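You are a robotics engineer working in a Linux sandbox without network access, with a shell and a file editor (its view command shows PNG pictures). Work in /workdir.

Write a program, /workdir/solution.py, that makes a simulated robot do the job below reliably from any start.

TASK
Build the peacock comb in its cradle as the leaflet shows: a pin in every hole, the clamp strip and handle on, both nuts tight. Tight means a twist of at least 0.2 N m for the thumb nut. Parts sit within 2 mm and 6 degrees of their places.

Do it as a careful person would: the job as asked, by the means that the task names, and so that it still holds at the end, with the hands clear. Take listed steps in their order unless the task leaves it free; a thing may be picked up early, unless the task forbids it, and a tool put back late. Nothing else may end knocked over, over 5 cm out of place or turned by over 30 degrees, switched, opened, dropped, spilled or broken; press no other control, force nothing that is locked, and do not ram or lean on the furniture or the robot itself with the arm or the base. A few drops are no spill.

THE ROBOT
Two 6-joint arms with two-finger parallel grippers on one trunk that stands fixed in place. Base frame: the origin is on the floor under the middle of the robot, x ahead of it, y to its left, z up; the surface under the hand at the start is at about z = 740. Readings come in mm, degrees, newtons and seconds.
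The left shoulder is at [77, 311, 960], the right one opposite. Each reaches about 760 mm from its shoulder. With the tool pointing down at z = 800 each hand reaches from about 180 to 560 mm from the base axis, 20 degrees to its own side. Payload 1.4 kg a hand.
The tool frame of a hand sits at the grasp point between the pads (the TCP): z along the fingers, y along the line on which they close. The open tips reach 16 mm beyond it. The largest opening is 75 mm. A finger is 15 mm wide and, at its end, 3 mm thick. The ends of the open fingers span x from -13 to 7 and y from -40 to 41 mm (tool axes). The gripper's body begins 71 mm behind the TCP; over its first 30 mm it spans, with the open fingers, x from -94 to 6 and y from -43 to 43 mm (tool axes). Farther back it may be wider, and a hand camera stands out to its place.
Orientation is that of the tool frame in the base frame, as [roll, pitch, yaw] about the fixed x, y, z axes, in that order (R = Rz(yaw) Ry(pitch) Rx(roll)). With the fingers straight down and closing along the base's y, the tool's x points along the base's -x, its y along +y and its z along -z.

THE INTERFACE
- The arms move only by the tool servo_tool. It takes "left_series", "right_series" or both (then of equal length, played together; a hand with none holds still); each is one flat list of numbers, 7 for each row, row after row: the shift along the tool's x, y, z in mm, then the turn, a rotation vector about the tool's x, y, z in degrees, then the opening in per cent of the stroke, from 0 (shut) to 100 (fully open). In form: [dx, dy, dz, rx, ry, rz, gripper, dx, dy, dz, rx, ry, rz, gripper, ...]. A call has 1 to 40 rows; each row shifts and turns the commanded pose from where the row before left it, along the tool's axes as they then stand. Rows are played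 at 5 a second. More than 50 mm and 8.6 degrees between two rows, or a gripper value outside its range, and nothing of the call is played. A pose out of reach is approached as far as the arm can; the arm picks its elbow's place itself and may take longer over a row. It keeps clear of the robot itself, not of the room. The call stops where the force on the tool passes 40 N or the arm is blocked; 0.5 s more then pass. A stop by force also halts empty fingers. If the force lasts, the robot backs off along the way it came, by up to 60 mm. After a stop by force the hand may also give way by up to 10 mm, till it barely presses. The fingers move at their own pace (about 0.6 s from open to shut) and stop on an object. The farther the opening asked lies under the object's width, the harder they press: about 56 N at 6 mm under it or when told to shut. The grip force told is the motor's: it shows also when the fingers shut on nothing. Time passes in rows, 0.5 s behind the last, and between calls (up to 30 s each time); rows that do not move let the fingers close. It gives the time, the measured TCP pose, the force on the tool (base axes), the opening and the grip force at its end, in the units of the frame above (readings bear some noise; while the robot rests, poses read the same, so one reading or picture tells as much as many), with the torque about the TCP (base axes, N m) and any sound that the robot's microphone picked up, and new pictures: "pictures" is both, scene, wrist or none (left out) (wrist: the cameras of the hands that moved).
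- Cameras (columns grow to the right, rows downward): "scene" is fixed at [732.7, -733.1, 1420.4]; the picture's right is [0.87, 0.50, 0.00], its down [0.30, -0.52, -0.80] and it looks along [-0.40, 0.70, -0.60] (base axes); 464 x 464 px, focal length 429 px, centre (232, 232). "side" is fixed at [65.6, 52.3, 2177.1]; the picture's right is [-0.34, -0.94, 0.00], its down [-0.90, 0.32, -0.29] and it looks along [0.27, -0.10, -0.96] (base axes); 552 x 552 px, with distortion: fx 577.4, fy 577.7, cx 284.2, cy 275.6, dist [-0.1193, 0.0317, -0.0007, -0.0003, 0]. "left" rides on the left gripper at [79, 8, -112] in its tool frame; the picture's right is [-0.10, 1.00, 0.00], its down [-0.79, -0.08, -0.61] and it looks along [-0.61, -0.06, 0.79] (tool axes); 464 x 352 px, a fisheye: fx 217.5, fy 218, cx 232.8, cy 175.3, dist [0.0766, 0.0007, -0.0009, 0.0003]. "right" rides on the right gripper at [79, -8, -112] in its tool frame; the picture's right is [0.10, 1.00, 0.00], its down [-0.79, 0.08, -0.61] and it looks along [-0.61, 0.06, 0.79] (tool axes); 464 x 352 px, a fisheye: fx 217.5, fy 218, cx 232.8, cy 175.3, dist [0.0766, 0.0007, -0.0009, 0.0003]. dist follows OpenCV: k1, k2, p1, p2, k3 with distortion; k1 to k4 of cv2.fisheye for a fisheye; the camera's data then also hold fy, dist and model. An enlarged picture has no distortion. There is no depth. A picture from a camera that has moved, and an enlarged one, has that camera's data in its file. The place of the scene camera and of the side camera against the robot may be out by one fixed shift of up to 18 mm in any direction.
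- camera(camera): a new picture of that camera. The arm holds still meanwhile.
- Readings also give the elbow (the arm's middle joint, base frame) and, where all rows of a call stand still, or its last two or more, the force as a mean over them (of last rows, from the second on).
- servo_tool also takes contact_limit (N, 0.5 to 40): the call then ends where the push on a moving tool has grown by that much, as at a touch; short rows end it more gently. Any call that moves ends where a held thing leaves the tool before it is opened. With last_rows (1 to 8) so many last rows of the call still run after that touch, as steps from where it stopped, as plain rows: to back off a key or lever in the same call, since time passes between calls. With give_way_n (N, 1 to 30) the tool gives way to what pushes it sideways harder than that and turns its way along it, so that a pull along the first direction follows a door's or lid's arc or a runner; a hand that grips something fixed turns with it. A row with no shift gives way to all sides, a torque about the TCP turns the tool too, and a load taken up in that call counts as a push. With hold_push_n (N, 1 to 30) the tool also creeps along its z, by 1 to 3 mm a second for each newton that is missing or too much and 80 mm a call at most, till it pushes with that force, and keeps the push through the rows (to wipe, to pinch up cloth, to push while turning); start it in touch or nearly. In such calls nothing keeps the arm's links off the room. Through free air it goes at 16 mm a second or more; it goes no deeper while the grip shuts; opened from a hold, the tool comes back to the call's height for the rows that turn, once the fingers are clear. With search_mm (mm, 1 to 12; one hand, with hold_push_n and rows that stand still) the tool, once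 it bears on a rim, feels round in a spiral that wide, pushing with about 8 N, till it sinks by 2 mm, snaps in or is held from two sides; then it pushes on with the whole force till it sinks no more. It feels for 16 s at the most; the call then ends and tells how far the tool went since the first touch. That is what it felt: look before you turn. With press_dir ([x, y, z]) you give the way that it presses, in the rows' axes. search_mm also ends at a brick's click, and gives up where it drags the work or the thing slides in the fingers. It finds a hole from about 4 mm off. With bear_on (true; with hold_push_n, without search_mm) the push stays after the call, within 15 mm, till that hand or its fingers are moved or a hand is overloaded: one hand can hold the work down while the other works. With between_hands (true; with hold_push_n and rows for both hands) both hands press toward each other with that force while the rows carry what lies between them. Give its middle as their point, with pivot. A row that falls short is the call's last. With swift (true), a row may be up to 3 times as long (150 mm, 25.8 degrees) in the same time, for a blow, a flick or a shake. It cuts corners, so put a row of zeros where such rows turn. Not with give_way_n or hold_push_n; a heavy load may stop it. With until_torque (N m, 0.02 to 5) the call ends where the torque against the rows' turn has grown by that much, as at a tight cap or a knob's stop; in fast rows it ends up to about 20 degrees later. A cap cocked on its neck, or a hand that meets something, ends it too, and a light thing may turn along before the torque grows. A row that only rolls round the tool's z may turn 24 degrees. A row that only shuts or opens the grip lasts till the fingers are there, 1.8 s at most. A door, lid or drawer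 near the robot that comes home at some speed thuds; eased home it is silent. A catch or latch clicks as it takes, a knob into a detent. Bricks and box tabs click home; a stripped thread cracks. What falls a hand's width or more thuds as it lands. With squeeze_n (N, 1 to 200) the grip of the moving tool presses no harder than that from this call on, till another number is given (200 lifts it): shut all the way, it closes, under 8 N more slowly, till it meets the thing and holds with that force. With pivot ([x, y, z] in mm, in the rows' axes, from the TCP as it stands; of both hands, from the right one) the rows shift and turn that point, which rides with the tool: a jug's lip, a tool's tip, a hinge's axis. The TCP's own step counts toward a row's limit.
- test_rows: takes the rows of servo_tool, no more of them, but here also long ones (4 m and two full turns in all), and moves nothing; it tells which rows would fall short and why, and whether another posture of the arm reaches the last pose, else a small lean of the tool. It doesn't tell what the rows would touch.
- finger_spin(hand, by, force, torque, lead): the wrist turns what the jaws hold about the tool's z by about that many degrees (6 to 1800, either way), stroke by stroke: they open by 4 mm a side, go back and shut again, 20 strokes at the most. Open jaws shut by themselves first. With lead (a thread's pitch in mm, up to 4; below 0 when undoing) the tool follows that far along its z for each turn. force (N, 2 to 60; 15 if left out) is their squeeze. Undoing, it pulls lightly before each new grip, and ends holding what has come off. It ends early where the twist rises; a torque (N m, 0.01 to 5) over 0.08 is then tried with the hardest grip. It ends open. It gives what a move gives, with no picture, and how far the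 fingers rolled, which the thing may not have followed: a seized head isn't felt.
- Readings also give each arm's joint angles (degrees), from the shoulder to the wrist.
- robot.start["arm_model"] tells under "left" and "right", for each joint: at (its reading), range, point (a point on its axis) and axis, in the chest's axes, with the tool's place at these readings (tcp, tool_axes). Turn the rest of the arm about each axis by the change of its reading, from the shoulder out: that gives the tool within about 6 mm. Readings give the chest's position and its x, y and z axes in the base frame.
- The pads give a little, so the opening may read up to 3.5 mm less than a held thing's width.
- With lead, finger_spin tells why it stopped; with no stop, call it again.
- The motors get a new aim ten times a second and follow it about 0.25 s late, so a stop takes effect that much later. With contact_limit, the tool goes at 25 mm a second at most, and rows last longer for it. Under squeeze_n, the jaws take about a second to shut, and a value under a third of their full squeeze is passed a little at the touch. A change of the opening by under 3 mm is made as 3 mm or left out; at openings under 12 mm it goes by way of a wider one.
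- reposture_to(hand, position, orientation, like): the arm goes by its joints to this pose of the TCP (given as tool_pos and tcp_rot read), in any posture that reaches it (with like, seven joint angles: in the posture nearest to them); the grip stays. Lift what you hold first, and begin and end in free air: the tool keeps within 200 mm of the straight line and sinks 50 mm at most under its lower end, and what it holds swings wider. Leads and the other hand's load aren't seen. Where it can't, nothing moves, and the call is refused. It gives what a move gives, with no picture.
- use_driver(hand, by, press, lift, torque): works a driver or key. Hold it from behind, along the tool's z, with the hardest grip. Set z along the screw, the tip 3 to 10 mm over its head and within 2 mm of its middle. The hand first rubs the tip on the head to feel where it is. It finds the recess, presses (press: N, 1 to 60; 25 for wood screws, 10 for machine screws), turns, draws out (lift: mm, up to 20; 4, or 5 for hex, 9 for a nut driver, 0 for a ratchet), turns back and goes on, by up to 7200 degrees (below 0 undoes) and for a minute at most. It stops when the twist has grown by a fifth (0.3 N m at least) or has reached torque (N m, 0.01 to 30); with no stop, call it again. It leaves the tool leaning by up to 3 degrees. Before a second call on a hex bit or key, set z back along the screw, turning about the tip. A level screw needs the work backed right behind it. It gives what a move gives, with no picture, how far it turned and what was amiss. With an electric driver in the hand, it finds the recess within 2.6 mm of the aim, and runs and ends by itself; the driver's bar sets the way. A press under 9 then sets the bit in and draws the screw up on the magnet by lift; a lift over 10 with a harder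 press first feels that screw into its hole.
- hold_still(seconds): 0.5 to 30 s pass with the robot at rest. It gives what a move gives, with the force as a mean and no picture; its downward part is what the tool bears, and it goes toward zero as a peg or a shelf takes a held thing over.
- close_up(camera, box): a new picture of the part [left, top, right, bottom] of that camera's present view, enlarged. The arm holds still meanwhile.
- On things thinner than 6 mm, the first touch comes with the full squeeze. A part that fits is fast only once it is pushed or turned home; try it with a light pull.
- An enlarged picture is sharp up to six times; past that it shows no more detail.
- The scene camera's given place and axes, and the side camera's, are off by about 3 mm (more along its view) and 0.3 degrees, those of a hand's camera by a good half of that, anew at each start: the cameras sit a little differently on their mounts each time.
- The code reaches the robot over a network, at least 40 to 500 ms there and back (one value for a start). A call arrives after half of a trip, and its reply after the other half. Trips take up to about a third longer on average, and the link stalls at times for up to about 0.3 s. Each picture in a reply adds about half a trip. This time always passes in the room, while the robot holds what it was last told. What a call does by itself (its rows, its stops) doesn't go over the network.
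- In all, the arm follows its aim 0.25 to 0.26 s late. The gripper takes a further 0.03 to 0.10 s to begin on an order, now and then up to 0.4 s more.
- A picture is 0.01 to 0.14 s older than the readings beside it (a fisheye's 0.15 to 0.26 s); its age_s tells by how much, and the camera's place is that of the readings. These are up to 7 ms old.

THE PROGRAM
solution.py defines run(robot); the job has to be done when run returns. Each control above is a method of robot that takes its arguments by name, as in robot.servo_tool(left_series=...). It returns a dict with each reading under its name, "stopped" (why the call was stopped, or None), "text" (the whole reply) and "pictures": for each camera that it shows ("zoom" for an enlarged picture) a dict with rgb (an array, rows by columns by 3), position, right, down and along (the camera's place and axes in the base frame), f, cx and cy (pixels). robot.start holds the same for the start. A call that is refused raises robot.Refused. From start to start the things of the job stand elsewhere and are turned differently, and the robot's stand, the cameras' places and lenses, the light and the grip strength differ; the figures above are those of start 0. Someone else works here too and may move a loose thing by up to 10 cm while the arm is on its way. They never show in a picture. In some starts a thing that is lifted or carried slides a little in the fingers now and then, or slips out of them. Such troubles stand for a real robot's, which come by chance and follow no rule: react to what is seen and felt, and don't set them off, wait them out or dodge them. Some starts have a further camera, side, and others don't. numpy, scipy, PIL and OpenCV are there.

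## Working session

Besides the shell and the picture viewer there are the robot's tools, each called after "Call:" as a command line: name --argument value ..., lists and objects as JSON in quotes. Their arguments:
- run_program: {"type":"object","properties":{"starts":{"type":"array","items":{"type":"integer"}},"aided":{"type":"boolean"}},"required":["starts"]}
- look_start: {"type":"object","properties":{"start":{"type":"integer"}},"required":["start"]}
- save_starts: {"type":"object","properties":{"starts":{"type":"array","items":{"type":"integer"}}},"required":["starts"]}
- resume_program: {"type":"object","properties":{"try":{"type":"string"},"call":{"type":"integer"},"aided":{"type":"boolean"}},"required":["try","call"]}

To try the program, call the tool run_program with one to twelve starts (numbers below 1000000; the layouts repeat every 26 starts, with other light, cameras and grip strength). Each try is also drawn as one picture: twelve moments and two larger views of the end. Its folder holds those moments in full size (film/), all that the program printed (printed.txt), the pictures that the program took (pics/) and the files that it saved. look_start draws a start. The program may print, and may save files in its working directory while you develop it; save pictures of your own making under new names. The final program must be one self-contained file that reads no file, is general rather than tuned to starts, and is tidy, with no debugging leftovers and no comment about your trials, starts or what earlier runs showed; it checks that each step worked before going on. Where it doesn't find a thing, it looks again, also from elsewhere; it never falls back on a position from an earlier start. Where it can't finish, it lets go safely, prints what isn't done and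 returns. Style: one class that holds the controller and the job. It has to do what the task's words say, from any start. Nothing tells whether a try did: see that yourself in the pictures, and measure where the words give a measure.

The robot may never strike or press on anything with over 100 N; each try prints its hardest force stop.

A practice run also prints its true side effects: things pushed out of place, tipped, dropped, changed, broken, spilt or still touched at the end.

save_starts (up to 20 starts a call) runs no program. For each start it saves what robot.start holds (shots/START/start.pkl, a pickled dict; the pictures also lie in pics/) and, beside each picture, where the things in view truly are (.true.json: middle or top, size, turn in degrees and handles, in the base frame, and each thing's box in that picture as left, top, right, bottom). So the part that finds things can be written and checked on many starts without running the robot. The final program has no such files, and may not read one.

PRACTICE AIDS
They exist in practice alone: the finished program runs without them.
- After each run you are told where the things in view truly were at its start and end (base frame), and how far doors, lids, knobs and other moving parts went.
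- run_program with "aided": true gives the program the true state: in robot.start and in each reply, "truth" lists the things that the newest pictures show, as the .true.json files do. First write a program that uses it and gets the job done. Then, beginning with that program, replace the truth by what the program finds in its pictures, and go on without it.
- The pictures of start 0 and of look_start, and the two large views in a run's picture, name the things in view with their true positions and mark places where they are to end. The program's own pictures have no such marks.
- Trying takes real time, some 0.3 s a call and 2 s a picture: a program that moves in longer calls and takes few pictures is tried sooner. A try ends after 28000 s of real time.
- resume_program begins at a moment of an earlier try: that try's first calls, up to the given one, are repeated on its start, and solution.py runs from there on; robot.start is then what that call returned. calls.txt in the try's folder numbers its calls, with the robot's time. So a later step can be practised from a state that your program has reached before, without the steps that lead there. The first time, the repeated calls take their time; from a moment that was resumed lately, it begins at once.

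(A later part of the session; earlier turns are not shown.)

```bash
cd /workdir; ls; wc -l src/*.py; cat src/a_core.py src/b_kit.py
```

```text
__pycache__
base.py
dev_hooks.py
dv.py
exp
geo.py
kin.py
mk.sh
mont.py
old
pics
runs
shots
show.sh
solution.py
src
start0
sub.py
sum.sh
tmp
  155 src/a_core.py
  148 src/b_kit.py
  287 src/c_vision.py
  118 src/d_arm.py
  273 src/e_ctrl.py
  503 src/f_job.py
 1484 total
"""Builds the peacock comb: eight pins, the clamp strip, the handle and two thumb nuts.

The arms' readings are too coarse for this, so the hand cameras are used as the measure: shapes of
the kit are fitted to the edges in their pictures. All poses are 4 x 4 matrices in mm. The kit frame
has its origin on the floor under the middle of the comb bar, y along the bar and z up.
"""
from contextlib import suppress
from functools import lru_cache
from itertools import product
from types import SimpleNamespace

import cv2
import numpy as np
from scipy.spatial import ConvexHull
from scipy.spatial.distance import cdist
from scipy.spatial.transform import Rotation

X, Y, Z = np.eye(3)
DEG = np.pi / 180


# ---------------------------------------------------------------- poses

def unit(v):
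    return v / (np.linalg.norm(v, axis=-1, keepdims=True) + 1e-12)


def frame(p=(0, 0, 0), R=None):
    T = np.eye(4)
    T[:3, 3] = p
    if R is not None:
        T[:3, :3] = R
    return T


def spin(vector):
    """Rotation matrix of a rotation vector in degrees."""
    return Rotation.from_rotvec(np.asarray(vector, float) * DEG).as_matrix()


def turn_of(R):
    """Rotation vector, in degrees, of a rotation matrix."""
    return Rotation.from_matrix(R).as_rotvec() / DEG


def inv(T):
    return frame(-T[:3, :3].T @ T[:3, 3], T[:3, :3].T)


def at(T, points):
    return np.asarray(points, float) @ T[:3, :3].T + T[:3, 3]


def nudge(step, pivot):
    """The motion that turns by step[3:] about the pivot and shifts by step[:3]."""
    R = spin(step[3:])
    return frame(pivot + step[:3] - R @ pivot, R)


def between(A, B, pivot):
    """The step that takes pose A to pose B, about the pivot."""
    D = B @ inv(A)
    return np.r_[at(D, pivot) - pivot, turn_of(D[:3, :3])]


def lean(heading, pitch):
    """Tool axes with the fingers pitched from straight down toward the heading."""
    return spin(Z * heading) @ spin(-Y * pitch) @ np.diag([-1.0, 1.0, -1.0])


def spread(shift, turn, axes=np.eye(3)):
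    """Covariance of a step with these deviations along and about the given axes."""
    A = np.kron(np.eye(2), axes)
    return A @ np.diag(np.r_[np.broadcast_to(shift, 3), np.broadcast_to(turn, 3)] ** 2) @ A.T


# ---------------------------------------------------------------- shapes

UNKNOWN, MAPLE, PLY, TABLE, WALNUT, HOLE, RED, BRASS, STEEL, ROBOT = range(10)
SHADE = np.array([0, 1, 1, -1, -1, -1, -1, 0, 0, -1])


def solid(points, material, flank=None):
    """A convex solid: its face planes with their materials, and its edges cut into short pieces."""
    points = np.asarray(points, float)
    hull = ConvexHull(points)
    pieces = []
    for i, (corners, others) in enumerate(zip(hull.simplices, hull.neighbors)):
        for k, j in enumerate(others):
            m, n = hull.equations[i, :3], hull.equations[j, :3]
            if i < j and m @ n < 0.9999:
                a, b = points[np.delete(corners, k)]
                cuts = np.linspace(a, b, int(np.linalg.norm(b - a) / 6) + 2)
                pieces += [(p, q, m, n) for p, q in zip(cuts, cuts[1:])]
    middle = (points.min(0) + points.max(0)) / 2
    planes = np.unique(hull.equations.round(5), axis=0)
    return SimpleNamespace(planes=planes, edges=np.array(pieces), points=points,
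                           middle=middle, radius=np.linalg.norm(points - middle, axis=1).max(),
                           materials=np.where(planes[:, 2] > 0.9, material, flank or material))


def block(xs, ys, zs, material, flank=None):
    return solid([(x, y, z) for x in xs for y in ys for z in zs], material, flank)


def turned(profile, material, place=(0, 0, 0), axes=np.eye(3), sides=24):
    """A convex solid of revolution from (radius, height) pairs."""
    angles = np.arange(sides) * 2 * np.pi / sides
    grow = 2 / (1 + np.cos(np.pi / sides))
    points = [(grow * r * np.cos(a), grow * r * np.sin(a), z) for r, z in profile for a in angles]
    return solid(at(frame(place, axes), points), material)


def shape(solids):
    edges, points = np.concatenate([s.edges for s in solids]), np.concatenate([s.points for s in solids])
    return SimpleNamespace(solids=solids, edges=edges, points=points, marks=np.unique(np.r_[points, edges[:, 0]], axis=0),
                           low=points.min(0), high=points.max(0))


def clearance(body, T, scene, least=20.0):
    """The least distance from a shape to the (shape, pose) pairs, if under the given one."""
    for other, S in scene:
        M = inv(S) @ T
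        for a, b, motion in ((body, other, M), (other, body, inv(M))):
            marks = at(motion, a.marks)
            marks = marks[((marks > b.low - 20) & (marks < b.high + 20)).all(1)]
            for s in b.solids if len(marks) else ():
                least = min(least, (marks @ s.planes[:, :3].T + s.planes[:, 3]).max(1).min())
    return least


def cast(origin, rays, scene):
    """Distance, material and face normal where each ray first meets the (shape, pose) pairs."""
    reach = np.full(len(rays), np.inf)
    material = np.zeros(len(rays), int)
    normal = np.zeros((len(rays), 3))
    for body, T in scene:
        o, d = at(inv(T), origin), rays @ T[:3, :3]
        for s in body.solids:
            c = s.middle - o
            near = np.flatnonzero(c @ c - (d @ c) ** 2 < s.radius ** 2)
            if not len(near):
                continue
            slope = d[near] @ s.planes[:, :3].T + 1e-12
            t = -(s.planes[:, :3] @ o + s.planes[:, 3]) / slope
            entries = np.where(slope < 0, t, -np.inf)
            enter = entries.max(1)
            hit = (enter < np.where(slope > 0, t, np.inf).min(1)) & (enter > 0) & (enter < reach[near])
            reach[near[hit]] = enter[hit]
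            face = entries[hit].argmax(1)
            material[near[hit]] = s.materials[face]
            normal[near[hit]] = s.planes[face, :3] @ T[:3, :3].T
    return reach, material, normal


# ---------------------------------------------------------------- the kit's measures

TABLE_TOP, BOARD_TOP, BAR_TOP, STUD_TOP = 740.0, 753.0, 808.8, 846.3
RACK_TOP = 807.0
BOARD_X, BOARD_Y, TABLE_EDGE = (-180.0, 119.6), (-410.0, 410.0), -240.0
IN_FRONT = (480.0, 0.0, 0.0)
SIDES = {'left': 1, 'right': -1}
NEAR_ROW = [(-11.0, y) for y in (77.0, 33.0, -11.0, -55.0)]
FAR_ROW = [(11.0, y) for y in (-77.0, -33.0, 11.0, 55.0)]
RACK_X, RACK_Y = 20.0, (200.0, 242.0, 284.0, 326.0)
STUD_Y = 108.0
PIN_HEAD, PIN_SHANK = 12.0, 50.0
STRIP_THICK, FOOT_THICK, NUT_HIGH, NUT_WIDE = 8.0, 3.0, 15.0, 26.0
GRIP_HEIGHT = 34.0
STRIP_SEAT = BAR_TOP + PIN_HEAD
HANDLE_SEAT = STRIP_SEAT + STRIP_THICK
NUT_SEAT = HANDLE_SEAT + FOOT_THICK
THREAD_TOP, THREAD_PITCH = 838.0, 1.0
NUT_CLEAR = 38.0
NUT_STEP = 8
SNUG, TIGHT = 0.12, 0.31
LAY_BYS = [(-105, y) for y in range(-270, 271, 90)] + [(-55, -280), (-55, 280)]
LOOKOUTS = [((-190, 190, 1000), -8, 16), ((-70, 300, 1000), -20, 22), ((-200, 90, 930), 10, 10), ((-150, 400, 950), -30, 16)]


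def bore(radius, x, y, z):
    return turned([(radius, -0.02), (radius, 0.02)], HOLE, (x, y, z), sides=16)


def kit_shape():
    solids = [block(BOARD_X, BOARD_Y, (TABLE_TOP, BOARD_TOP), PLY, TABLE),
              block((-21, 21), (-125, 125), (795, BAR_TOP), MAPLE)]
    for s in (1, -1):
        solids += [block((-30, 30), (94 * s, 136 * s), (BOARD_TOP, 795), WALNUT),
                   block((-30, 30), (125.5 * s, 136 * s), (795, 803.7), WALNUT),
                   block((-30, -21.5), (94 * s, 125.5 * s), (795, 803.7), WALNUT),
                   block((21.5, 30), (94 * s, 125.5 * s), (795, 803.7), WALNUT),
                   block((8, 32), (175 * s, 351 * s), (793, RACK_TOP), WALNUT),
                   block((8, 32), (175 * s, 185 * s), (BOARD_TOP, 793), WALNUT),
                   block((8, 32), (341 * s, 351 * s), (BOARD_TOP, 793), WALNUT),
                   block((-120, -90), (200 + 66 * s, 200 + 74 * s), (BOARD_TOP, 761), MAPLE),
                   turned([(3, BAR_TOP), (3, 841.5), (1, STUD_TOP)], STEEL, (0, STUD_Y * s, 0), sides=16)]
    return shape(solids)


def finger_solids(gap, sections):
    """Both fingers between cross-sections, each given as its z, its front x and its thickness there."""
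    def corners(side, z, front, thick):
        back = -7.1 - 0.79 * (15.3 - z)
        return [(x, side * (y + gap / 2), z) for x, t in ((front, thick), (back, min(thick, 2))) for y in (0, t)]
    return [solid([c for section in part for c in corners(side, *section)], ROBOT) for side in (1, -1) for part in sections]


FINGER_END = [(16.1, 5.2, 1.1), (12, 7.3, 1.8), (-14.1, 7.3, 6.33)]
FINGER_ROOT = [(-14.1, 7.3, 6.33), (-66, 7.3, 28)]


@lru_cache(maxsize=None)
def hand_shape(gap):
    """The fingers, the gripper's body, the wrist and the camera, in the tool frame."""
    return shape(finger_solids(gap, (FINGER_END, FINGER_ROOT))
                 + [block((-94, 6), (-48, 48), (-101, -66), ROBOT), block((-78, -10), (-34, 34), (-200, -101), ROBOT),
                    block((6, 93), (-22, 22), (-132, -97), ROBOT)])


KIT = kit_shape()
COMB = shape(KIT.solids[1:])
DESK = shape([block((TABLE_EDGE, 500), (-700, 700), (700, TABLE_TOP), TABLE)])
PIN = shape([turned([(6, 0), (6, PIN_HEAD - 0.7), (5.3, PIN_HEAD)], BRASS),
             turned([(0.25, -PIN_SHANK), (1, 4 - PIN_SHANK), (1, 0)], STEEL, sides=12)])
STRIP = shape([block((-19, 19), (-125, 125), (0, STRIP_THICK), WALNUT)]
              + [bore(3.75, 0, STUD_Y * s, STRIP_THICK) for s in (1, -1)])
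HANDLE = shape([block((-11, 11), (63 * s, 121 * s), (0, FOOT_THICK), BRASS) for s in (1, -1)]
               + [block((-11, 11), (63 * s, 66 * s), (FOOT_THICK, 44), BRASS) for s in (1, -1)]
               + [turned([(7, -63), (10, -35), (10.7, 0), (10, 35), (7, 63)], RED, (0, 0, GRIP_HEIGHT), spin(X * 90))]
               + [bore(3.5, 0, STUD_Y * s, FOOT_THICK) for s in (1, -1)])
NUT = shape([turned([(12.8, 5), (12.8, NUT_HIGH - 1), (12.2, NUT_HIGH)], BRASS, sides=32), turned([(7.5, 0), (7.5, 5)], BRASS),
             bore(3.1, 0, 0, NUT_HIGH)])


def ground(points):
    x, y = points[..., 0], points[..., 1]
    return np.where((x > BOARD_X[0]) & (x < BOARD_X[1]) & (np.abs(y) < BOARD_Y[1]), BOARD_TOP, TABLE_TOP)


def grip(point, pad, heading, pitch, roll=0.0):
    """The tool's pose against a thing when the pad point (tool frame) lies at its point."""
    R = spin(Y * roll) @ lean(heading, pitch)
    return frame(point - R @ np.asarray(pad, float), R)


def way_out(T):
    """The way up between the jaws of a tool at this pose."""
    return unit(Z - T[2, 1] * T[:3, 1])


def tilted(*tilts):
    """Turns of a part, from pairs of a tilt and the number of directions in which it is wanted."""
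    return [spin(Z * a) @ spin(Y * tilt) for tilt, count in tilts for a in np.arange(count) * 360 / count]


def lying(kind, R, place):
    """The pose of a part, turned so, with its middle over a place and its lowest point level with it."""
    return frame(place - np.r_[(R @ kind.middle)[:2], (kind.body.points @ R[2]).min()], R)


# What is known of each kind of part.
#   material, middle, size: the patch that shows best     rests: how it may be found lying
#   width, opening: the jaws on it and round it           turns: the turns that leave it the same
#   grips, spare_grips: holds with their costs, for putting it in place and for laying it down anew
#   lays, leeway: how to lay it down (the best way first), and tilts from which it falls that way
#   entry, leads: its height when it meets the comb, and the points that meet it
STUDS = np.array([(0, STUD_Y * s, 0) for s in (1, -1)])
ENDWISE, ALL_ROUND = tilted((0, 2)), tilted((0, 24))
PAD = np.array([1, 0, 11.5])
PINS = SimpleNamespace(
    name='pin', body=PIN, material=BRASS, middle=Z * 6, size=(13, 13), rests=tilted((84, 24), (180, 1)),
    width=12, opening=26, turns=ALL_ROUND, round=True, entry=BAR_TOP + PIN_SHANK, leads=np.array([-Z * PIN_SHANK]),
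    grips=[(((p - 36) / 12) ** 2, grip(Z * 7.5, (1.5, 0, 12), 0, p)) for p in range(24, 61, 6)]
    + [(1 + (p - 48) / 12, grip(Z * 8.8, (-1.2, 0, 13), 0, p)) for p in range(48, 67, 6)],
    spare_grips=[(0, grip(Z * 6.5, (-1, 0, 12.5), 0, p)) for p in range(-165, 181, 15)],
    lays=(tilted((84, 12)),), leeway=(0, 15, -15, 30, -30))
STRIPS = SimpleNamespace(
    name='clamp strip', body=STRIP, material=WALNUT, middle=Z * 4, size=(246, 38), rests=tilted((0, 1)),
    width=38, opening=54, turns=ENDWISE, round=False, entry=STUD_TOP, leads=STUDS,
    grips=[(((p - 24) / 12) ** 2 + (y / 20) ** 2 + (d - 9) / 2, grip((0, y, 4), (0, 0, d), -90, p))
           for p in range(12, 49, 6) for y in (0, 15, 30) for d in (9, 13, 15)],
    spare_grips=[((y / 20) ** 2 + (d - 9) / 2, grip((0, y, 4), (0, 0, d), -90, p))
                 for p in range(-12, 49, 12) for y in (-40, 0, 40) for d in (9, 13, 15)],
    lays=([spin(Z * a) for a in (-15, 0, 15)],), leeway=(0,))
HANDLES = SimpleNamespace(
    name='handle', body=HANDLE, material=RED, middle=Z * GRIP_HEIGHT, size=(124, 20),
    rests=tilted((0, 1), (25, 2), (65, 2), (90, 2), (115, 2)),
    width=20, opening=38, turns=ENDWISE, round=False, entry=STUD_TOP, leads=STUDS,
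    grips=[(((p - 24) / 12) ** 2 + (y / 20) ** 2 + (r / 20) ** 2, grip((0, y, GRIP_HEIGHT), (0, 0, 6), -90, p, r))
           for p in range(12, 49, 6) for y in (0, 15) for r in (-30, -15, 0, 15, 30)]
    + [(2 + (d - 6) / 5 + ((p - 15) / 20) ** 2, grip(Z * GRIP_HEIGHT, (0, 0, d), -90, p, side * r))
       for p in (0, 15, 30) for side in (1, -1) for r in range(45, 90, 7) for d in (6, 11)],
    spare_grips=[((d - 6) / 4 + (p / 30) ** 2, grip(Z * GRIP_HEIGHT, (0, 0, d), -90, p, r))
                 for p in (-12, 0, 15, 30) for r in range(-140, 141, 10) for d in (6, 11)],
    lays=([spin(Z * a) for a in (-30, 0, 30)], tilted((90, 2))), leeway=(0, 6, -6, 12, -12))
NUTS = SimpleNamespace(
    name='thumb nut', body=NUT, material=BRASS, middle=Z * 9, size=(24, 24),
    rests=tilted((0, 1), (25, 6), (50, 10), (90, 12), (135, 6), (180, 1)),
    width=25.6, opening=42, turns=ALL_ROUND, round=True, entry=STUD_TOP, leads=np.zeros((1, 3)),
    grips=[(((p - 22) / 12) ** 2, grip(Z * 10, PAD, 0, p)) for p in range(16, 66, 6)],
    spare_grips=[(d / 2, grip(Z * 10, PAD + Z * d, 0, p)) for p in range(-176, 180, 8) for d in (0, 2.5)],
    lays=(tilted((0, 1)), tilted((45, 4)), tilted((90, 4))), leeway=(0, 8, -8, 16, -16, 24, -24))
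```

```bash
cd /workdir; cat src/c_vision.py src/d_arm.py
```

```text
# ---------------------------------------------------------------- pictures

def make_view(picture):
    """A picture with its lens; its pose is the camera's as read, in the base frame."""
    axes = np.array([picture['right'], picture['down'], picture['along']], float).T
    rgb = np.asarray(picture['rgb'])[:, :, :3].astype(np.float32)
    return SimpleNamespace(
        rgb=rgb, smooth=cv2.GaussianBlur(rgb, (0, 0), 0.6), maps={},
        pose=frame(picture['position'], Rotation.from_matrix(axes).as_matrix()),
        f=np.array([picture['f'], picture.get('fy', picture['f'])], float),
        centre=np.array([picture['cx'], picture['cy']], float) - 0.5,
        lens=picture.get('model'), dist=picture.get('dist'), size=np.array(rgb.shape[1::-1]), faith=150, hidden=[])


def project(view, points):
    """Pixels of points; those behind the camera land far outside the picture."""
    x, y, z = np.moveaxis((points - view.pose[:3, 3]) @ view.pose[:3, :3], -1, 0)
    r = np.hypot(x, y) + 1e-9
    if view.lens == 'fisheye':
        k = view.dist
        t = np.arctan2(r, z)
        seen = t < 1.0
        scale = t * (1 + t * t * (k[0] + t * t * (k[1] + t * t * (k[2] + t * t * k[3])))) / r
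        x, y = x * scale, y * scale
    else:
        seen = z > r * (0.8 if view.lens else 0.2)
        z = np.where(seen, z, 1e9)
        x, y = x / z, y / z
        if view.lens:
            k1, k2, p1, p2, k3 = view.dist
            s = x * x + y * y
            scale = 1 + s * (k1 + s * (k2 + s * k3))
            x, y = (x * scale + 2 * p1 * x * y + p2 * (s + 2 * x * x),
                    y * scale + 2 * p2 * x * y + p1 * (s + 2 * y * y))
    return np.where(seen[..., None], np.stack([x, y], -1) * view.f + view.centre, -1e4)


def inside(view, pixels, margin=2):
    return ((pixels > margin) & (pixels < view.size - 1 - margin)).all(-1)


def sample(image, pixels):
    """Interpolated picture values at an array of pixels (rows by columns by 2)."""
    return cv2.remap(image, pixels.astype(np.float32), None, cv2.INTER_LINEAR, borderMode=cv2.BORDER_REPLICATE)


def outline(view, body, T, others=(), spacing=3.0):
    """Points on the edges of a shape that should show in the view, with the kind of each edge."""
    eye = view.pose[:3, 3]
    a, b, m, n = np.moveaxis(body.edges, 1, 0)
    to_eye = at(inv(T), eye) - a
    front_m, front_n = (m * to_eye).sum(1) > 0, (n * to_eye).sum(1) > 0
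    keep = (front_m != front_n) | (front_m & ((m * n).sum(1) < 0.5))
    a, b = at(T, a[keep]), at(T, b[keep])
    ua, ub = project(view, a), project(view, b)
    keep = (inside(view, ua) | inside(view, ub)) & (np.minimum(ua, ub) > -9e3).all(1)
    a, b, length = a[keep], b[keep], np.linalg.norm(ub - ua, axis=1)[keep] + 1e-9
    marks = np.arange(spacing / 2, length.sum(), spacing)
    k = np.searchsorted(np.cumsum(length), marks)
    points = b[k] + (a[k] - b[k]) * ((np.cumsum(length)[k] - marks) / length[k])[:, None]
    along = unit(b[k] - a[k])
    rays = unit(points - eye)
    across = unit(np.cross(rays, along))
    aside = across * 1.0 / view.f[0]
    reach, material, normal = cast(eye, unit(np.r_[rays - aside, rays + aside, rays]), [(body, T), *others])
    material, normal = material.reshape(3, -1)[:2], normal.reshape(3, -1, 3)
    visible = reach[2 * len(rays):] > np.linalg.norm(points - eye, axis=1) - 0.5
    same = material[0] == material[1]
    fold = (normal[0] * normal[1]).sum(1) < 0.7
    sign = (SHADE[material[1]] - SHADE[material[0]]) // 2 * (SHADE[material].prod(0) != 0)
    weight = np.where(sign != 0, 1.0, np.where(same, 0.4, 0.7))
    keep = visible & (~same | fold) & inside(view, project(view, points))
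    return SimpleNamespace(points=points[keep], along=along[keep], across=across[keep], sign=sign[keep],
                           weight=weight[keep], material=material.T[keep])


def normals(view, points, along, across):
    """Pixels of edge points, and the picture's direction across each edge."""
    u = project(view, points)
    t = unit(project(view, points + along * 0.1) - u)
    n = np.stack([-t[..., 1], t[..., 0]], -1)
    side = ((project(view, points + across * 0.1) - u) * n).sum(-1, keepdims=True)
    return u, n * np.sign(side)


def edge_candidates(view, line, u, n, reach, count=4):
    """The strongest steps in the picture across each edge point: offsets in pixels, and strengths."""
    offsets = np.arange(-reach - 2, reach + 2.5, 1.0)
    t = np.stack([-n[:, 1], n[:, 0]], 1)
    pixels = u[:, None] + n[:, None] * offsets[:, None]
    profile = sum(sample(view.smooth, pixels + t[:, None] * s) for s in (-1, 0, 1)) / 3
    step = (profile[:, 2:] - profile[:, :-2]) / 2
    slope = np.where(line.sign[:, None] != 0, step.mean(2) * line.sign[:, None], np.sqrt((step ** 2).mean(2)))
    slope = np.maximum(slope, 0) * inside(view, pixels[:, 1:-1], 1)
    before, here, after = slope[:, :-2], slope[:, 1:-1], slope[:, 2:]
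    contrast = here / (profile[:, 2:-2].mean(2) + 15)
    strength = np.where((here >= before) & (here > after), contrast ** 2 / (contrast ** 2 + 0.06 ** 2), 0)
    place = offsets[2:-2] + (after - before) / (2 * np.maximum(2 * here - before - after, 1e-6))
    brass = np.log((profile[..., 1] + 6) / (profile[..., 2] + 6)) + np.maximum(0, profile[..., 1] - 225) / 40
    toward = np.diff((line.material == BRASS).astype(int))
    strength *= np.where(toward != 0, 0.55 + 0.45 * np.tanh(toward * (brass[:, 4:] - brass[:, :-4]) / 0.1 - 0.5), 1)
    best = np.argsort(-strength * (1 + 0.1 * contrast), axis=1)[:, :count]
    return np.take_along_axis(np.clip(place, -99, 99), best, 1), np.take_along_axis(strength, best, 1)


def fit(views, body, T, cov, pivot=None, others=(), spacing=3.0, passes=(10, 4, 2), guess=None, starts=24):
    """Moves a shape from pose T, within the covariance, onto the edges in the views.

    The result has the pose, its covariance, and the share of the expected edges that was found.
    """
    pivot = T[:3, 3].copy() if pivot is None else pivot
    prior, T = T, T if guess is None else guess
    stiffness = np.linalg.inv(cov + np.eye(6) * 1e-8)
    random = np.random.default_rng(0)
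    result = SimpleNamespace(pose=T, cov=cov, found=0.0, count=0, support=0.0)
    for index, reach in enumerate(passes):
        rows = []
        base = between(prior, T, pivot)
        moved = pivot + base[:3]
        for view in views:
            line = outline(view, body, T, [*others, *view.hidden], spacing)
            if len(line.points):
                u, n = normals(view, line.points, line.along, line.across)
                slide = np.stack([((project(view, line.points + e * 0.05) - u) * n).sum(1) / 0.05 for e in (X, Y, Z)], 1)
                rows.append((np.c_[slide, np.cross(line.points - moved, slide) * DEG], line.weight,
                             line.weight * min(1.0, view.faith / len(u)), *edge_candidates(view, line, u, n, reach)))
        if not rows:
            return result
        J, weight, trust, place, strength = (np.concatenate(c) for c in zip(*rows))
        steps = np.zeros((1, 6))
        if index == 0:
            tries = random.multivariate_normal(np.zeros(6), cov, starts)
            size = np.sqrt(((tries @ J.T) ** 2).mean(1, keepdims=True))
            steps = np.r_[steps, tries * np.minimum(1, 0.5 * reach / (size + 1e-9))]
        for width in np.geomspace(max(0.3 * reach, 0.8), max(0.1 * reach, 0.6), 8):
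            miss = place - (steps @ J.T)[:, :, None]
            match = strength * np.exp(-0.5 * (miss / width) ** 2)
            pull = trust[:, None] * match / (match.sum(2, keepdims=True) + 0.25) / width ** 2
            H = np.einsum('mn,ni,nj->mij', pull.sum(2), J, J, optimize=True) + stiffness
            steps = np.linalg.solve(H, ((pull * place).sum(2) @ J - stiffness @ base)[:, :, None])[:, :, 0]
        total = steps + base
        score = np.log1p(match.sum(2) / 0.25) @ trust - 0.5 * ((total @ stiffness) * total).sum(1)
        best = score.argmax()
        T = nudge(steps[best], moved) @ T
        hits = match[best].max(1)
        result = SimpleNamespace(pose=T, cov=np.linalg.inv(H[best]), found=hits @ weight / weight.sum(),
                                 count=len(J), support=hits @ weight)
    return result


def edge_maps(view, blur):
    """How near each pixel is to a step of brightness (12 directions) or of colour (12 more)."""
    if blur not in view.maps:
        level = cv2.GaussianBlur(view.rgb.mean(2), (0, 0), 1.5) + 15
        gx, gy = (cv2.Sobel(view.smooth, cv2.CV_32F, *d) / 8 / level[:, :, None] for d in ((1, 0), (0, 1)))
        steps = [gx * np.cos(a) + gy * np.sin(a) for a in np.arange(12) * np.pi / 6]
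        full = np.sqrt((gx ** 2 + gy ** 2).mean(2))
        maps = []
        for step in [np.maximum(s.mean(2), 0) for s in steps] + [np.sqrt((s ** 2).mean(2)) for s in steps]:
            strength = (step ** 2 / (step ** 2 + 0.08 ** 2) * (step > 0.88 * full)).astype(np.float32)
            near = cv2.GaussianBlur(cv2.dilate(strength, np.ones((blur | 1,) * 2, np.uint8)), (0, 0), blur / 2)
            maps.append(near - 0.7 * cv2.blur(near, (8 * blur + 1,) * 2))
        view.maps[blur] = np.array(maps)
    return view.maps[blur]


def rate(view, line, motions, blur):
    """How well an outline lies on the picture's edges after each of many rigid motions."""
    scores = []
    for M in np.array_split(motions, len(motions) * len(line.points) // 200000 + 1):
        R = M[:, :3, :3].transpose(0, 2, 1)
        u, n = normals(view, line.points @ R + M[:, None, :3, 3], line.along @ R, line.across @ R)
        angle = np.arctan2(n[..., 1], n[..., 0]) + np.pi * (line.sign < 0)
        kind = np.round(angle / (np.pi / 6)).astype(int) % 12 + 12 * (line.sign == 0)
        seen = inside(view, u)
        column, row = np.moveaxis(np.round(u).astype(int) * seen[..., None], -1, 0)
        scores.append((edge_maps(view, blur)[kind, row, column] * seen) @ line.weight)
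    return np.concatenate(scores)


def search(views, body, T, cov, pivot, others=(), spacing=6.0, count=3000, blurs=(6, 4, 3), keep=4):
    """The few best poses of a shape within a wide covariance, by trying many."""
    random = np.random.default_rng(0)
    lines = [outline(v, body, T, [*others, *v.hidden], spacing) for v in views]
    steps = random.multivariate_normal(np.zeros(6), cov, count)
    for index, blur in enumerate(blurs):
        if index:
            parents = np.repeat(steps[:count // 100], 30, 0)
            steps = np.r_[steps[:count // 100], parents + random.multivariate_normal(np.zeros(6), cov, len(parents)) * 0.35 ** index]
        motions = np.tile(np.eye(4), (len(steps), 1, 1))
        motions[:, :3, :3] = spin(steps[:, 3:])
        motions[:, :3, 3] = pivot + steps[:, :3] - motions[:, :3, :3] @ pivot
        order = np.argsort(-sum(rate(v, line, motions, blur) for v, line in zip(views, lines)))
        steps, motions = steps[order], motions[order]
    return [M @ T for M in motions[:keep]]


# Shares of a shape's edges that count as a sighting where it is expected, and anywhere.
BARELY_SEEN, WELL_SEEN = 0.16, 0.25
CELL = 3.0
FLOOR_PLAN = np.moveaxis(np.mgrid[-237:150:CELL, -540:540:CELL], 0, -1)


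def tints(view, scene):
    """A picture laid flat on the work surface: where it is bare as far as known, and where a part's colour shows there."""
    points = np.dstack([FLOOR_PLAN, cv2.blur(ground(FLOOR_PLAN), (5, 5)) + 8])
    eye, pixels = view.pose[:3, 3], project(view, points)
    _, material, normal = cast(eye, unit(points - eye).reshape(-1, 3), [*scene, *view.hidden])
    material = np.where(normal[:, 2] > 0.9, material, UNKNOWN).reshape(points.shape[:2]) * inside(view, pixels)
    r, g, b = np.moveaxis(np.log(sample(view.smooth, pixels) + 6), 2, 0)
    colour = np.dstack([g - b, r - g, (r + g) / 2])
    odd, bare = np.zeros(colour.shape), np.zeros(material.shape)
    for zone in (PLY, TABLE):
        mask = cv2.erode((material == zone).astype(np.uint8), np.ones((2, 2))).astype(float)
        usual = (colour * mask[..., None]).sum((0, 1)) / (mask.sum() + 1e-9)
        for size in (0.5, 0.35, 0.25):
            plain = mask / (1 + (np.linalg.norm((colour - usual) * (3, 3, 1), axis=2) / size) ** 4)
            usual = cv2.GaussianBlur(colour * plain[..., None], (0, 0), 12) / (cv2.GaussianBlur(plain, (0, 0), 12)[..., None] + 1e-9)
        odd += (colour - usual) * mask[..., None]
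        bare += mask
    yellow, red, light = np.moveaxis(odd, 2, 0)
    shares = {BRASS: np.maximum((yellow - 0.1) / 0.35, (light - 0.15) / 0.2 * (red < 0)),
              RED: (red - yellow - 0.15) / 0.4, WALNUT: (-light - 0.2) / 0.3 * (yellow < 0.1)}
    return points, bare, {material: np.clip(share, 0, 1) for material, share in shares.items()}


def spots(view, scene, kind, count):
    """The likeliest places of a kind of part in a picture: score, the camera, a point on the ray and a heading."""
    points, bare, shares = tints(view, scene)
    length, width = kind.size
    n = int(length / CELL / 2) + 4
    cells = np.moveaxis(np.mgrid[-n:n + 1, -n:n + 1], 0, -1) * CELL
    headings = [0] if kind.round else range(0, 180, 4)
    scores = []
    for heading in headings:
        x, y = np.moveaxis(cells @ spin(Z * heading)[:2, :2], -1, 0)
        beyond = np.hypot(x, np.maximum(np.abs(y) - (length - width) / 2, 0)) - width / 2
        core, seen, rim = (cv2.filter2D(image, -1, mask / mask.sum(), borderType=cv2.BORDER_CONSTANT) for image, mask in (
            (shares[kind.material], beyond < 0), (bare, beyond < 0), (shares[kind.material], (beyond > 5) & (beyond < 11))))
        scores.append(core / (0.25 + 0.75 * seen) - rim)
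    best, heading, result = np.max(scores, 0), np.argmax(scores, 0), []
    for _ in range(count):
        k = np.unravel_index(best.argmax(), best.shape)
        result.append(SimpleNamespace(score=best[k], eye=view.pose[:3, 3], point=points[k], heading=headings[heading[k]]))
        best[np.linalg.norm(points - points[k], axis=2) < 10 + length / 2] = 0
    return result


def distinct(places):
    """The likely spots from the best down, each place once."""
    kept = []
    for spot in sorted(places, key=lambda spot: -spot.score):
        if spot.score > 0.3 and all(np.linalg.norm(spot.point - other.point) > 14 for other in kept):
            kept.append(spot)
    return kept[:7]


def rest_poses(kind, spot):
    """The ways in which a part may lie with its patch on a spot's ray."""
    poses, level, ray = [], ground(spot.point), spot.point - spot.eye
    for R in spin(Z * spot.heading) @ kind.rests:
        middle = spot.eye + ray * (at(lying(kind, R, Z * level), kind.middle)[2] - spot.eye[2]) / ray[2]
        poses.append(lying(kind, R, np.r_[middle[:2], level]))
    return poses


def fit_part(views, kind, T, cov, others, pivot=None, passes=(30, 10, 4), guess=None):
    """Fits a part, leaving out the turn about its own axis if it is round."""
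    if kind.round:
        flat = np.eye(6)
        flat[3:, 3:] -= np.outer(T[:3, 2], T[:3, 2])
        cov = flat @ cov @ flat
    return fit(views, kind.body, T, cov, at(T, kind.middle) if pivot is None else pivot, others, 4, passes, guess)


def fit_any(views, kind, poses, others):
    """The best fit of a resting part from several rough poses; its merit falls if it seems to float."""
    def attempt(T, passes, guess=None):
        cov = spread((4, 4, 3), 10) if kind.round else spread(6, (3, 10, 3), T[:3, :3])
        seen = fit_part(views, kind, T, cov, others, passes=passes, guess=guess)
        afloat = max(0, abs(clearance(kind.body, seen.pose, others)) - 1)
        seen.merit = seen.found / (1 + (afloat / 4) ** 2) * (0.92 + 0.08 * seen.pose[2, 2])
        return seen
    rough = sorted(((attempt(T, (30, 10)), T) for T in poses), key=lambda pair: -pair[0].merit)
    return max((attempt(T, (10, 4, 4), seen.pose) for seen, T in rough[:8]), key=lambda seen: seen.merit)


# ---------------------------------------------------------------- the arm's chain

JOINTS = [0, 1, 3, 4, 5, 6]
STROKE = 75.0


def read_pose(reply, name):
    return frame(reply[name + '_tool_pos'], Rotation.from_euler('xyz', reply[name + '_tcp_rot'], degrees=True).as_matrix())


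def make_chain(model, chest):
    return SimpleNamespace(
        zero=np.array(model['at'])[JOINTS], limits=np.array(model['range'])[JOINTS],
        points=np.array(model['point'])[JOINTS] + chest, axes=unit(np.array(model['axis'])[JOINTS]),
        tool=frame(np.array(model['tcp']) + chest, Rotation.from_matrix(np.array(model['tool_axes']).T).as_matrix()))


def forward(chain, q):
    """Tool pose, its step for one degree of each joint, and the points on the joints' axes."""
    T, points, axes = np.eye(4), [], []
    for R, point, axis in zip(spin(chain.axes * (q - chain.zero)[:, None]), chain.points, chain.axes):
        points.append(at(T, point))
        axes.append(T[:3, :3] @ axis)
        T = T @ frame(point - R @ point, R)
    T = T @ chain.tool
    return T, np.r_[np.cross(axes, T[:3, 3] - np.array(points)).T * DEG, np.array(axes).T], np.array(points)


def inverse(chain, goal, q, margin=0.0):
    """Joint angles for a tool pose, from a guess; and by how much they miss it."""
    weight = np.array([1, 1, 1, 4, 4, 4.0])
    low, high = chain.limits[:, 0] + margin, chain.limits[:, 1] - margin
    low[2] = max(low[2], 5 * margin)
    last = np.inf
    for _ in range(40):
        T, J, _ = forward(chain, q)
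        miss = between(T, goal, T[:3, 3]) * weight
        if abs(np.linalg.norm(miss) - last) < 0.01 or np.linalg.norm(miss) < 0.01:
            break
        last = np.linalg.norm(miss)
        J = J * weight[:, None]
        step = np.linalg.solve(J.T @ J + 0.01 * np.eye(6), J.T @ miss)
        q = np.clip(q + step * min(1, 20 / np.abs(step).max()), low, high)
    return q, np.linalg.norm(miss)


def swing(start, end, arch=0.0):
    """Postures on the joints' own way, eased at both ends and arched upward by the shoulder."""
    count = int((np.abs(end - start).max() + 2 * arch) / 3.5) + 3
    return [start + (end - start) * (1 - np.cos(a)) / 2 - np.eye(6)[1] * arch * np.sin(a) for a in np.linspace(0, np.pi, count + 1)[1:]]


def skeleton(chain, q):
    """Points along the arm's links, the hand and its camera."""
    T, _, points = forward(chain, q)
    joints = np.r_[points[1:4], at(T, [(-44, 0, -200), (-44, 0, -100), (0, 0, 0), (90, 0, -112)])]
    return np.linspace(joints[:-1], joints[1:], 6, axis=1).reshape(-1, 3)


def trunk_room(chain, q):
    """How much nearer the arm may come to the trunk's beam and mast; the wrist needs more room than the hand."""
    x, y, z = skeleton(chain, q)[6:].T
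    beam = np.hypot(np.maximum(x - 110, 0), np.maximum(z - 900, 0)) - np.repeat([110, 110, 100, 80, 80], 6)
    return min(beam.min(), np.hypot(x, y).min() - 175)


def torques(chain, q):
    """Roughly what gravity puts on each joint, in N m."""
    T, J, points = forward(chain, q)
    places = [points[0], points[1:3].mean(0), points[2:4].mean(0), points[4], points[5], at(T, (-44, 0, -90))]
    weights = np.outer([0, 1.2, 1.3, 0.45, 0.4, 0.7], -9.81e-3 * Z)
    return np.array([np.cross(places[j:] - points[j], weights[j:]).sum(0) @ J[3:, j] for j in range(6)])


# What the readings miss is learnt as seven blocks of six numbers: the joints' zero errors, their sag,
# their play and their scale errors, then a step of the base, one of the tool and a passing rest.
ERROR_START = np.r_[np.zeros(12), -0.16, -0.05, -0.03, 0, -0.05, -0.03, np.zeros(24)]
PASSING = np.array([0.5, 0.5, 0.5, 0.12, 0.12, 0.12])
ERROR_SPREAD = np.r_[[2.5] * 6, 0.1, 0.15, 0.15, 0.6, 0.6, 0.6, [0.04] * 6, [0.4] * 6,
                     9, 9, 3, 0.3, 0.3, 0.8, 2, 2, 2, 0.3, 0.3, 0.3, PASSING]
MID_POSTURE = np.array([0, 40, 85, 40, 90, 0])
PLAY = 0.3

# The lag of a joint behind its command: a bias, its growth with load, the friction band, and a
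# passing part for either direction.
DRAG_START = np.array([[0, 0, band, 0, 0] for band in (0.26, 0.88, 0.46, 0.44, 0.34, 0.39)], float)
DRAG_SPREAD = np.array([0.2, 0.03, 0.15, 0.12, 0.12])
SCATTER = np.array([0.1, 0.15, 0.25, 0.27, 0.15, 0.13])
LEAST_STEP = np.array([0.06, 0.2, 0.2, 0.35, 0.25, 0.25])


def true_pose(hand, q, slack):
    """The tool's pose in the kit frame at these readings, and its slopes by joints and by errors."""
    zero, sag, play, scale, base, mount, rest = hand.error.reshape(7, 6)
    load, swing = torques(hand.chain, q), (q - MID_POSTURE) / 50
    T, J, _ = forward(hand.chain, q + zero + sag * load + play * slack + scale * swing)
    B = nudge(base, BAR_TOP * Z) @ hand.to_kit
    T = B @ T @ nudge(mount, np.zeros(3))
    J = np.kron(np.eye(2), B[:3, :3]) @ J
    lever = np.eye(6)
    lever[:3, 3:] = np.cross(np.eye(3), T[:3, 3] - BAR_TOP * Z).T * DEG
    slopes = np.c_[J, J * load, J * slack, J * swing, lever, np.kron(np.eye(2), T[:3, :3]), np.eye(6)]
    return nudge(rest, T[:3, 3]) @ T, J, slopes


def drag_terms(chain, q, sense):
    return np.c_[np.ones(6), torques(chain, q), sense, sense > 0, sense < 0]


def demands(T, points, across, up, turn, slide=-Z):
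    """Weights on a step of the tool: the points may miss by so many mm, if they can still slide there."""
    rows = [np.c_[np.zeros((3, 3)), np.eye(3) / turn]]
    for point in np.atleast_2d(points):
        moves = np.c_[np.eye(3), np.cross(np.eye(3), point - T[:3, 3]).T * DEG]
        rows += [(moves[:2] - np.outer(slide[:2] / slide[2], moves[2])) / across, moves[2:] / up]
    return np.concatenate(rows)
```

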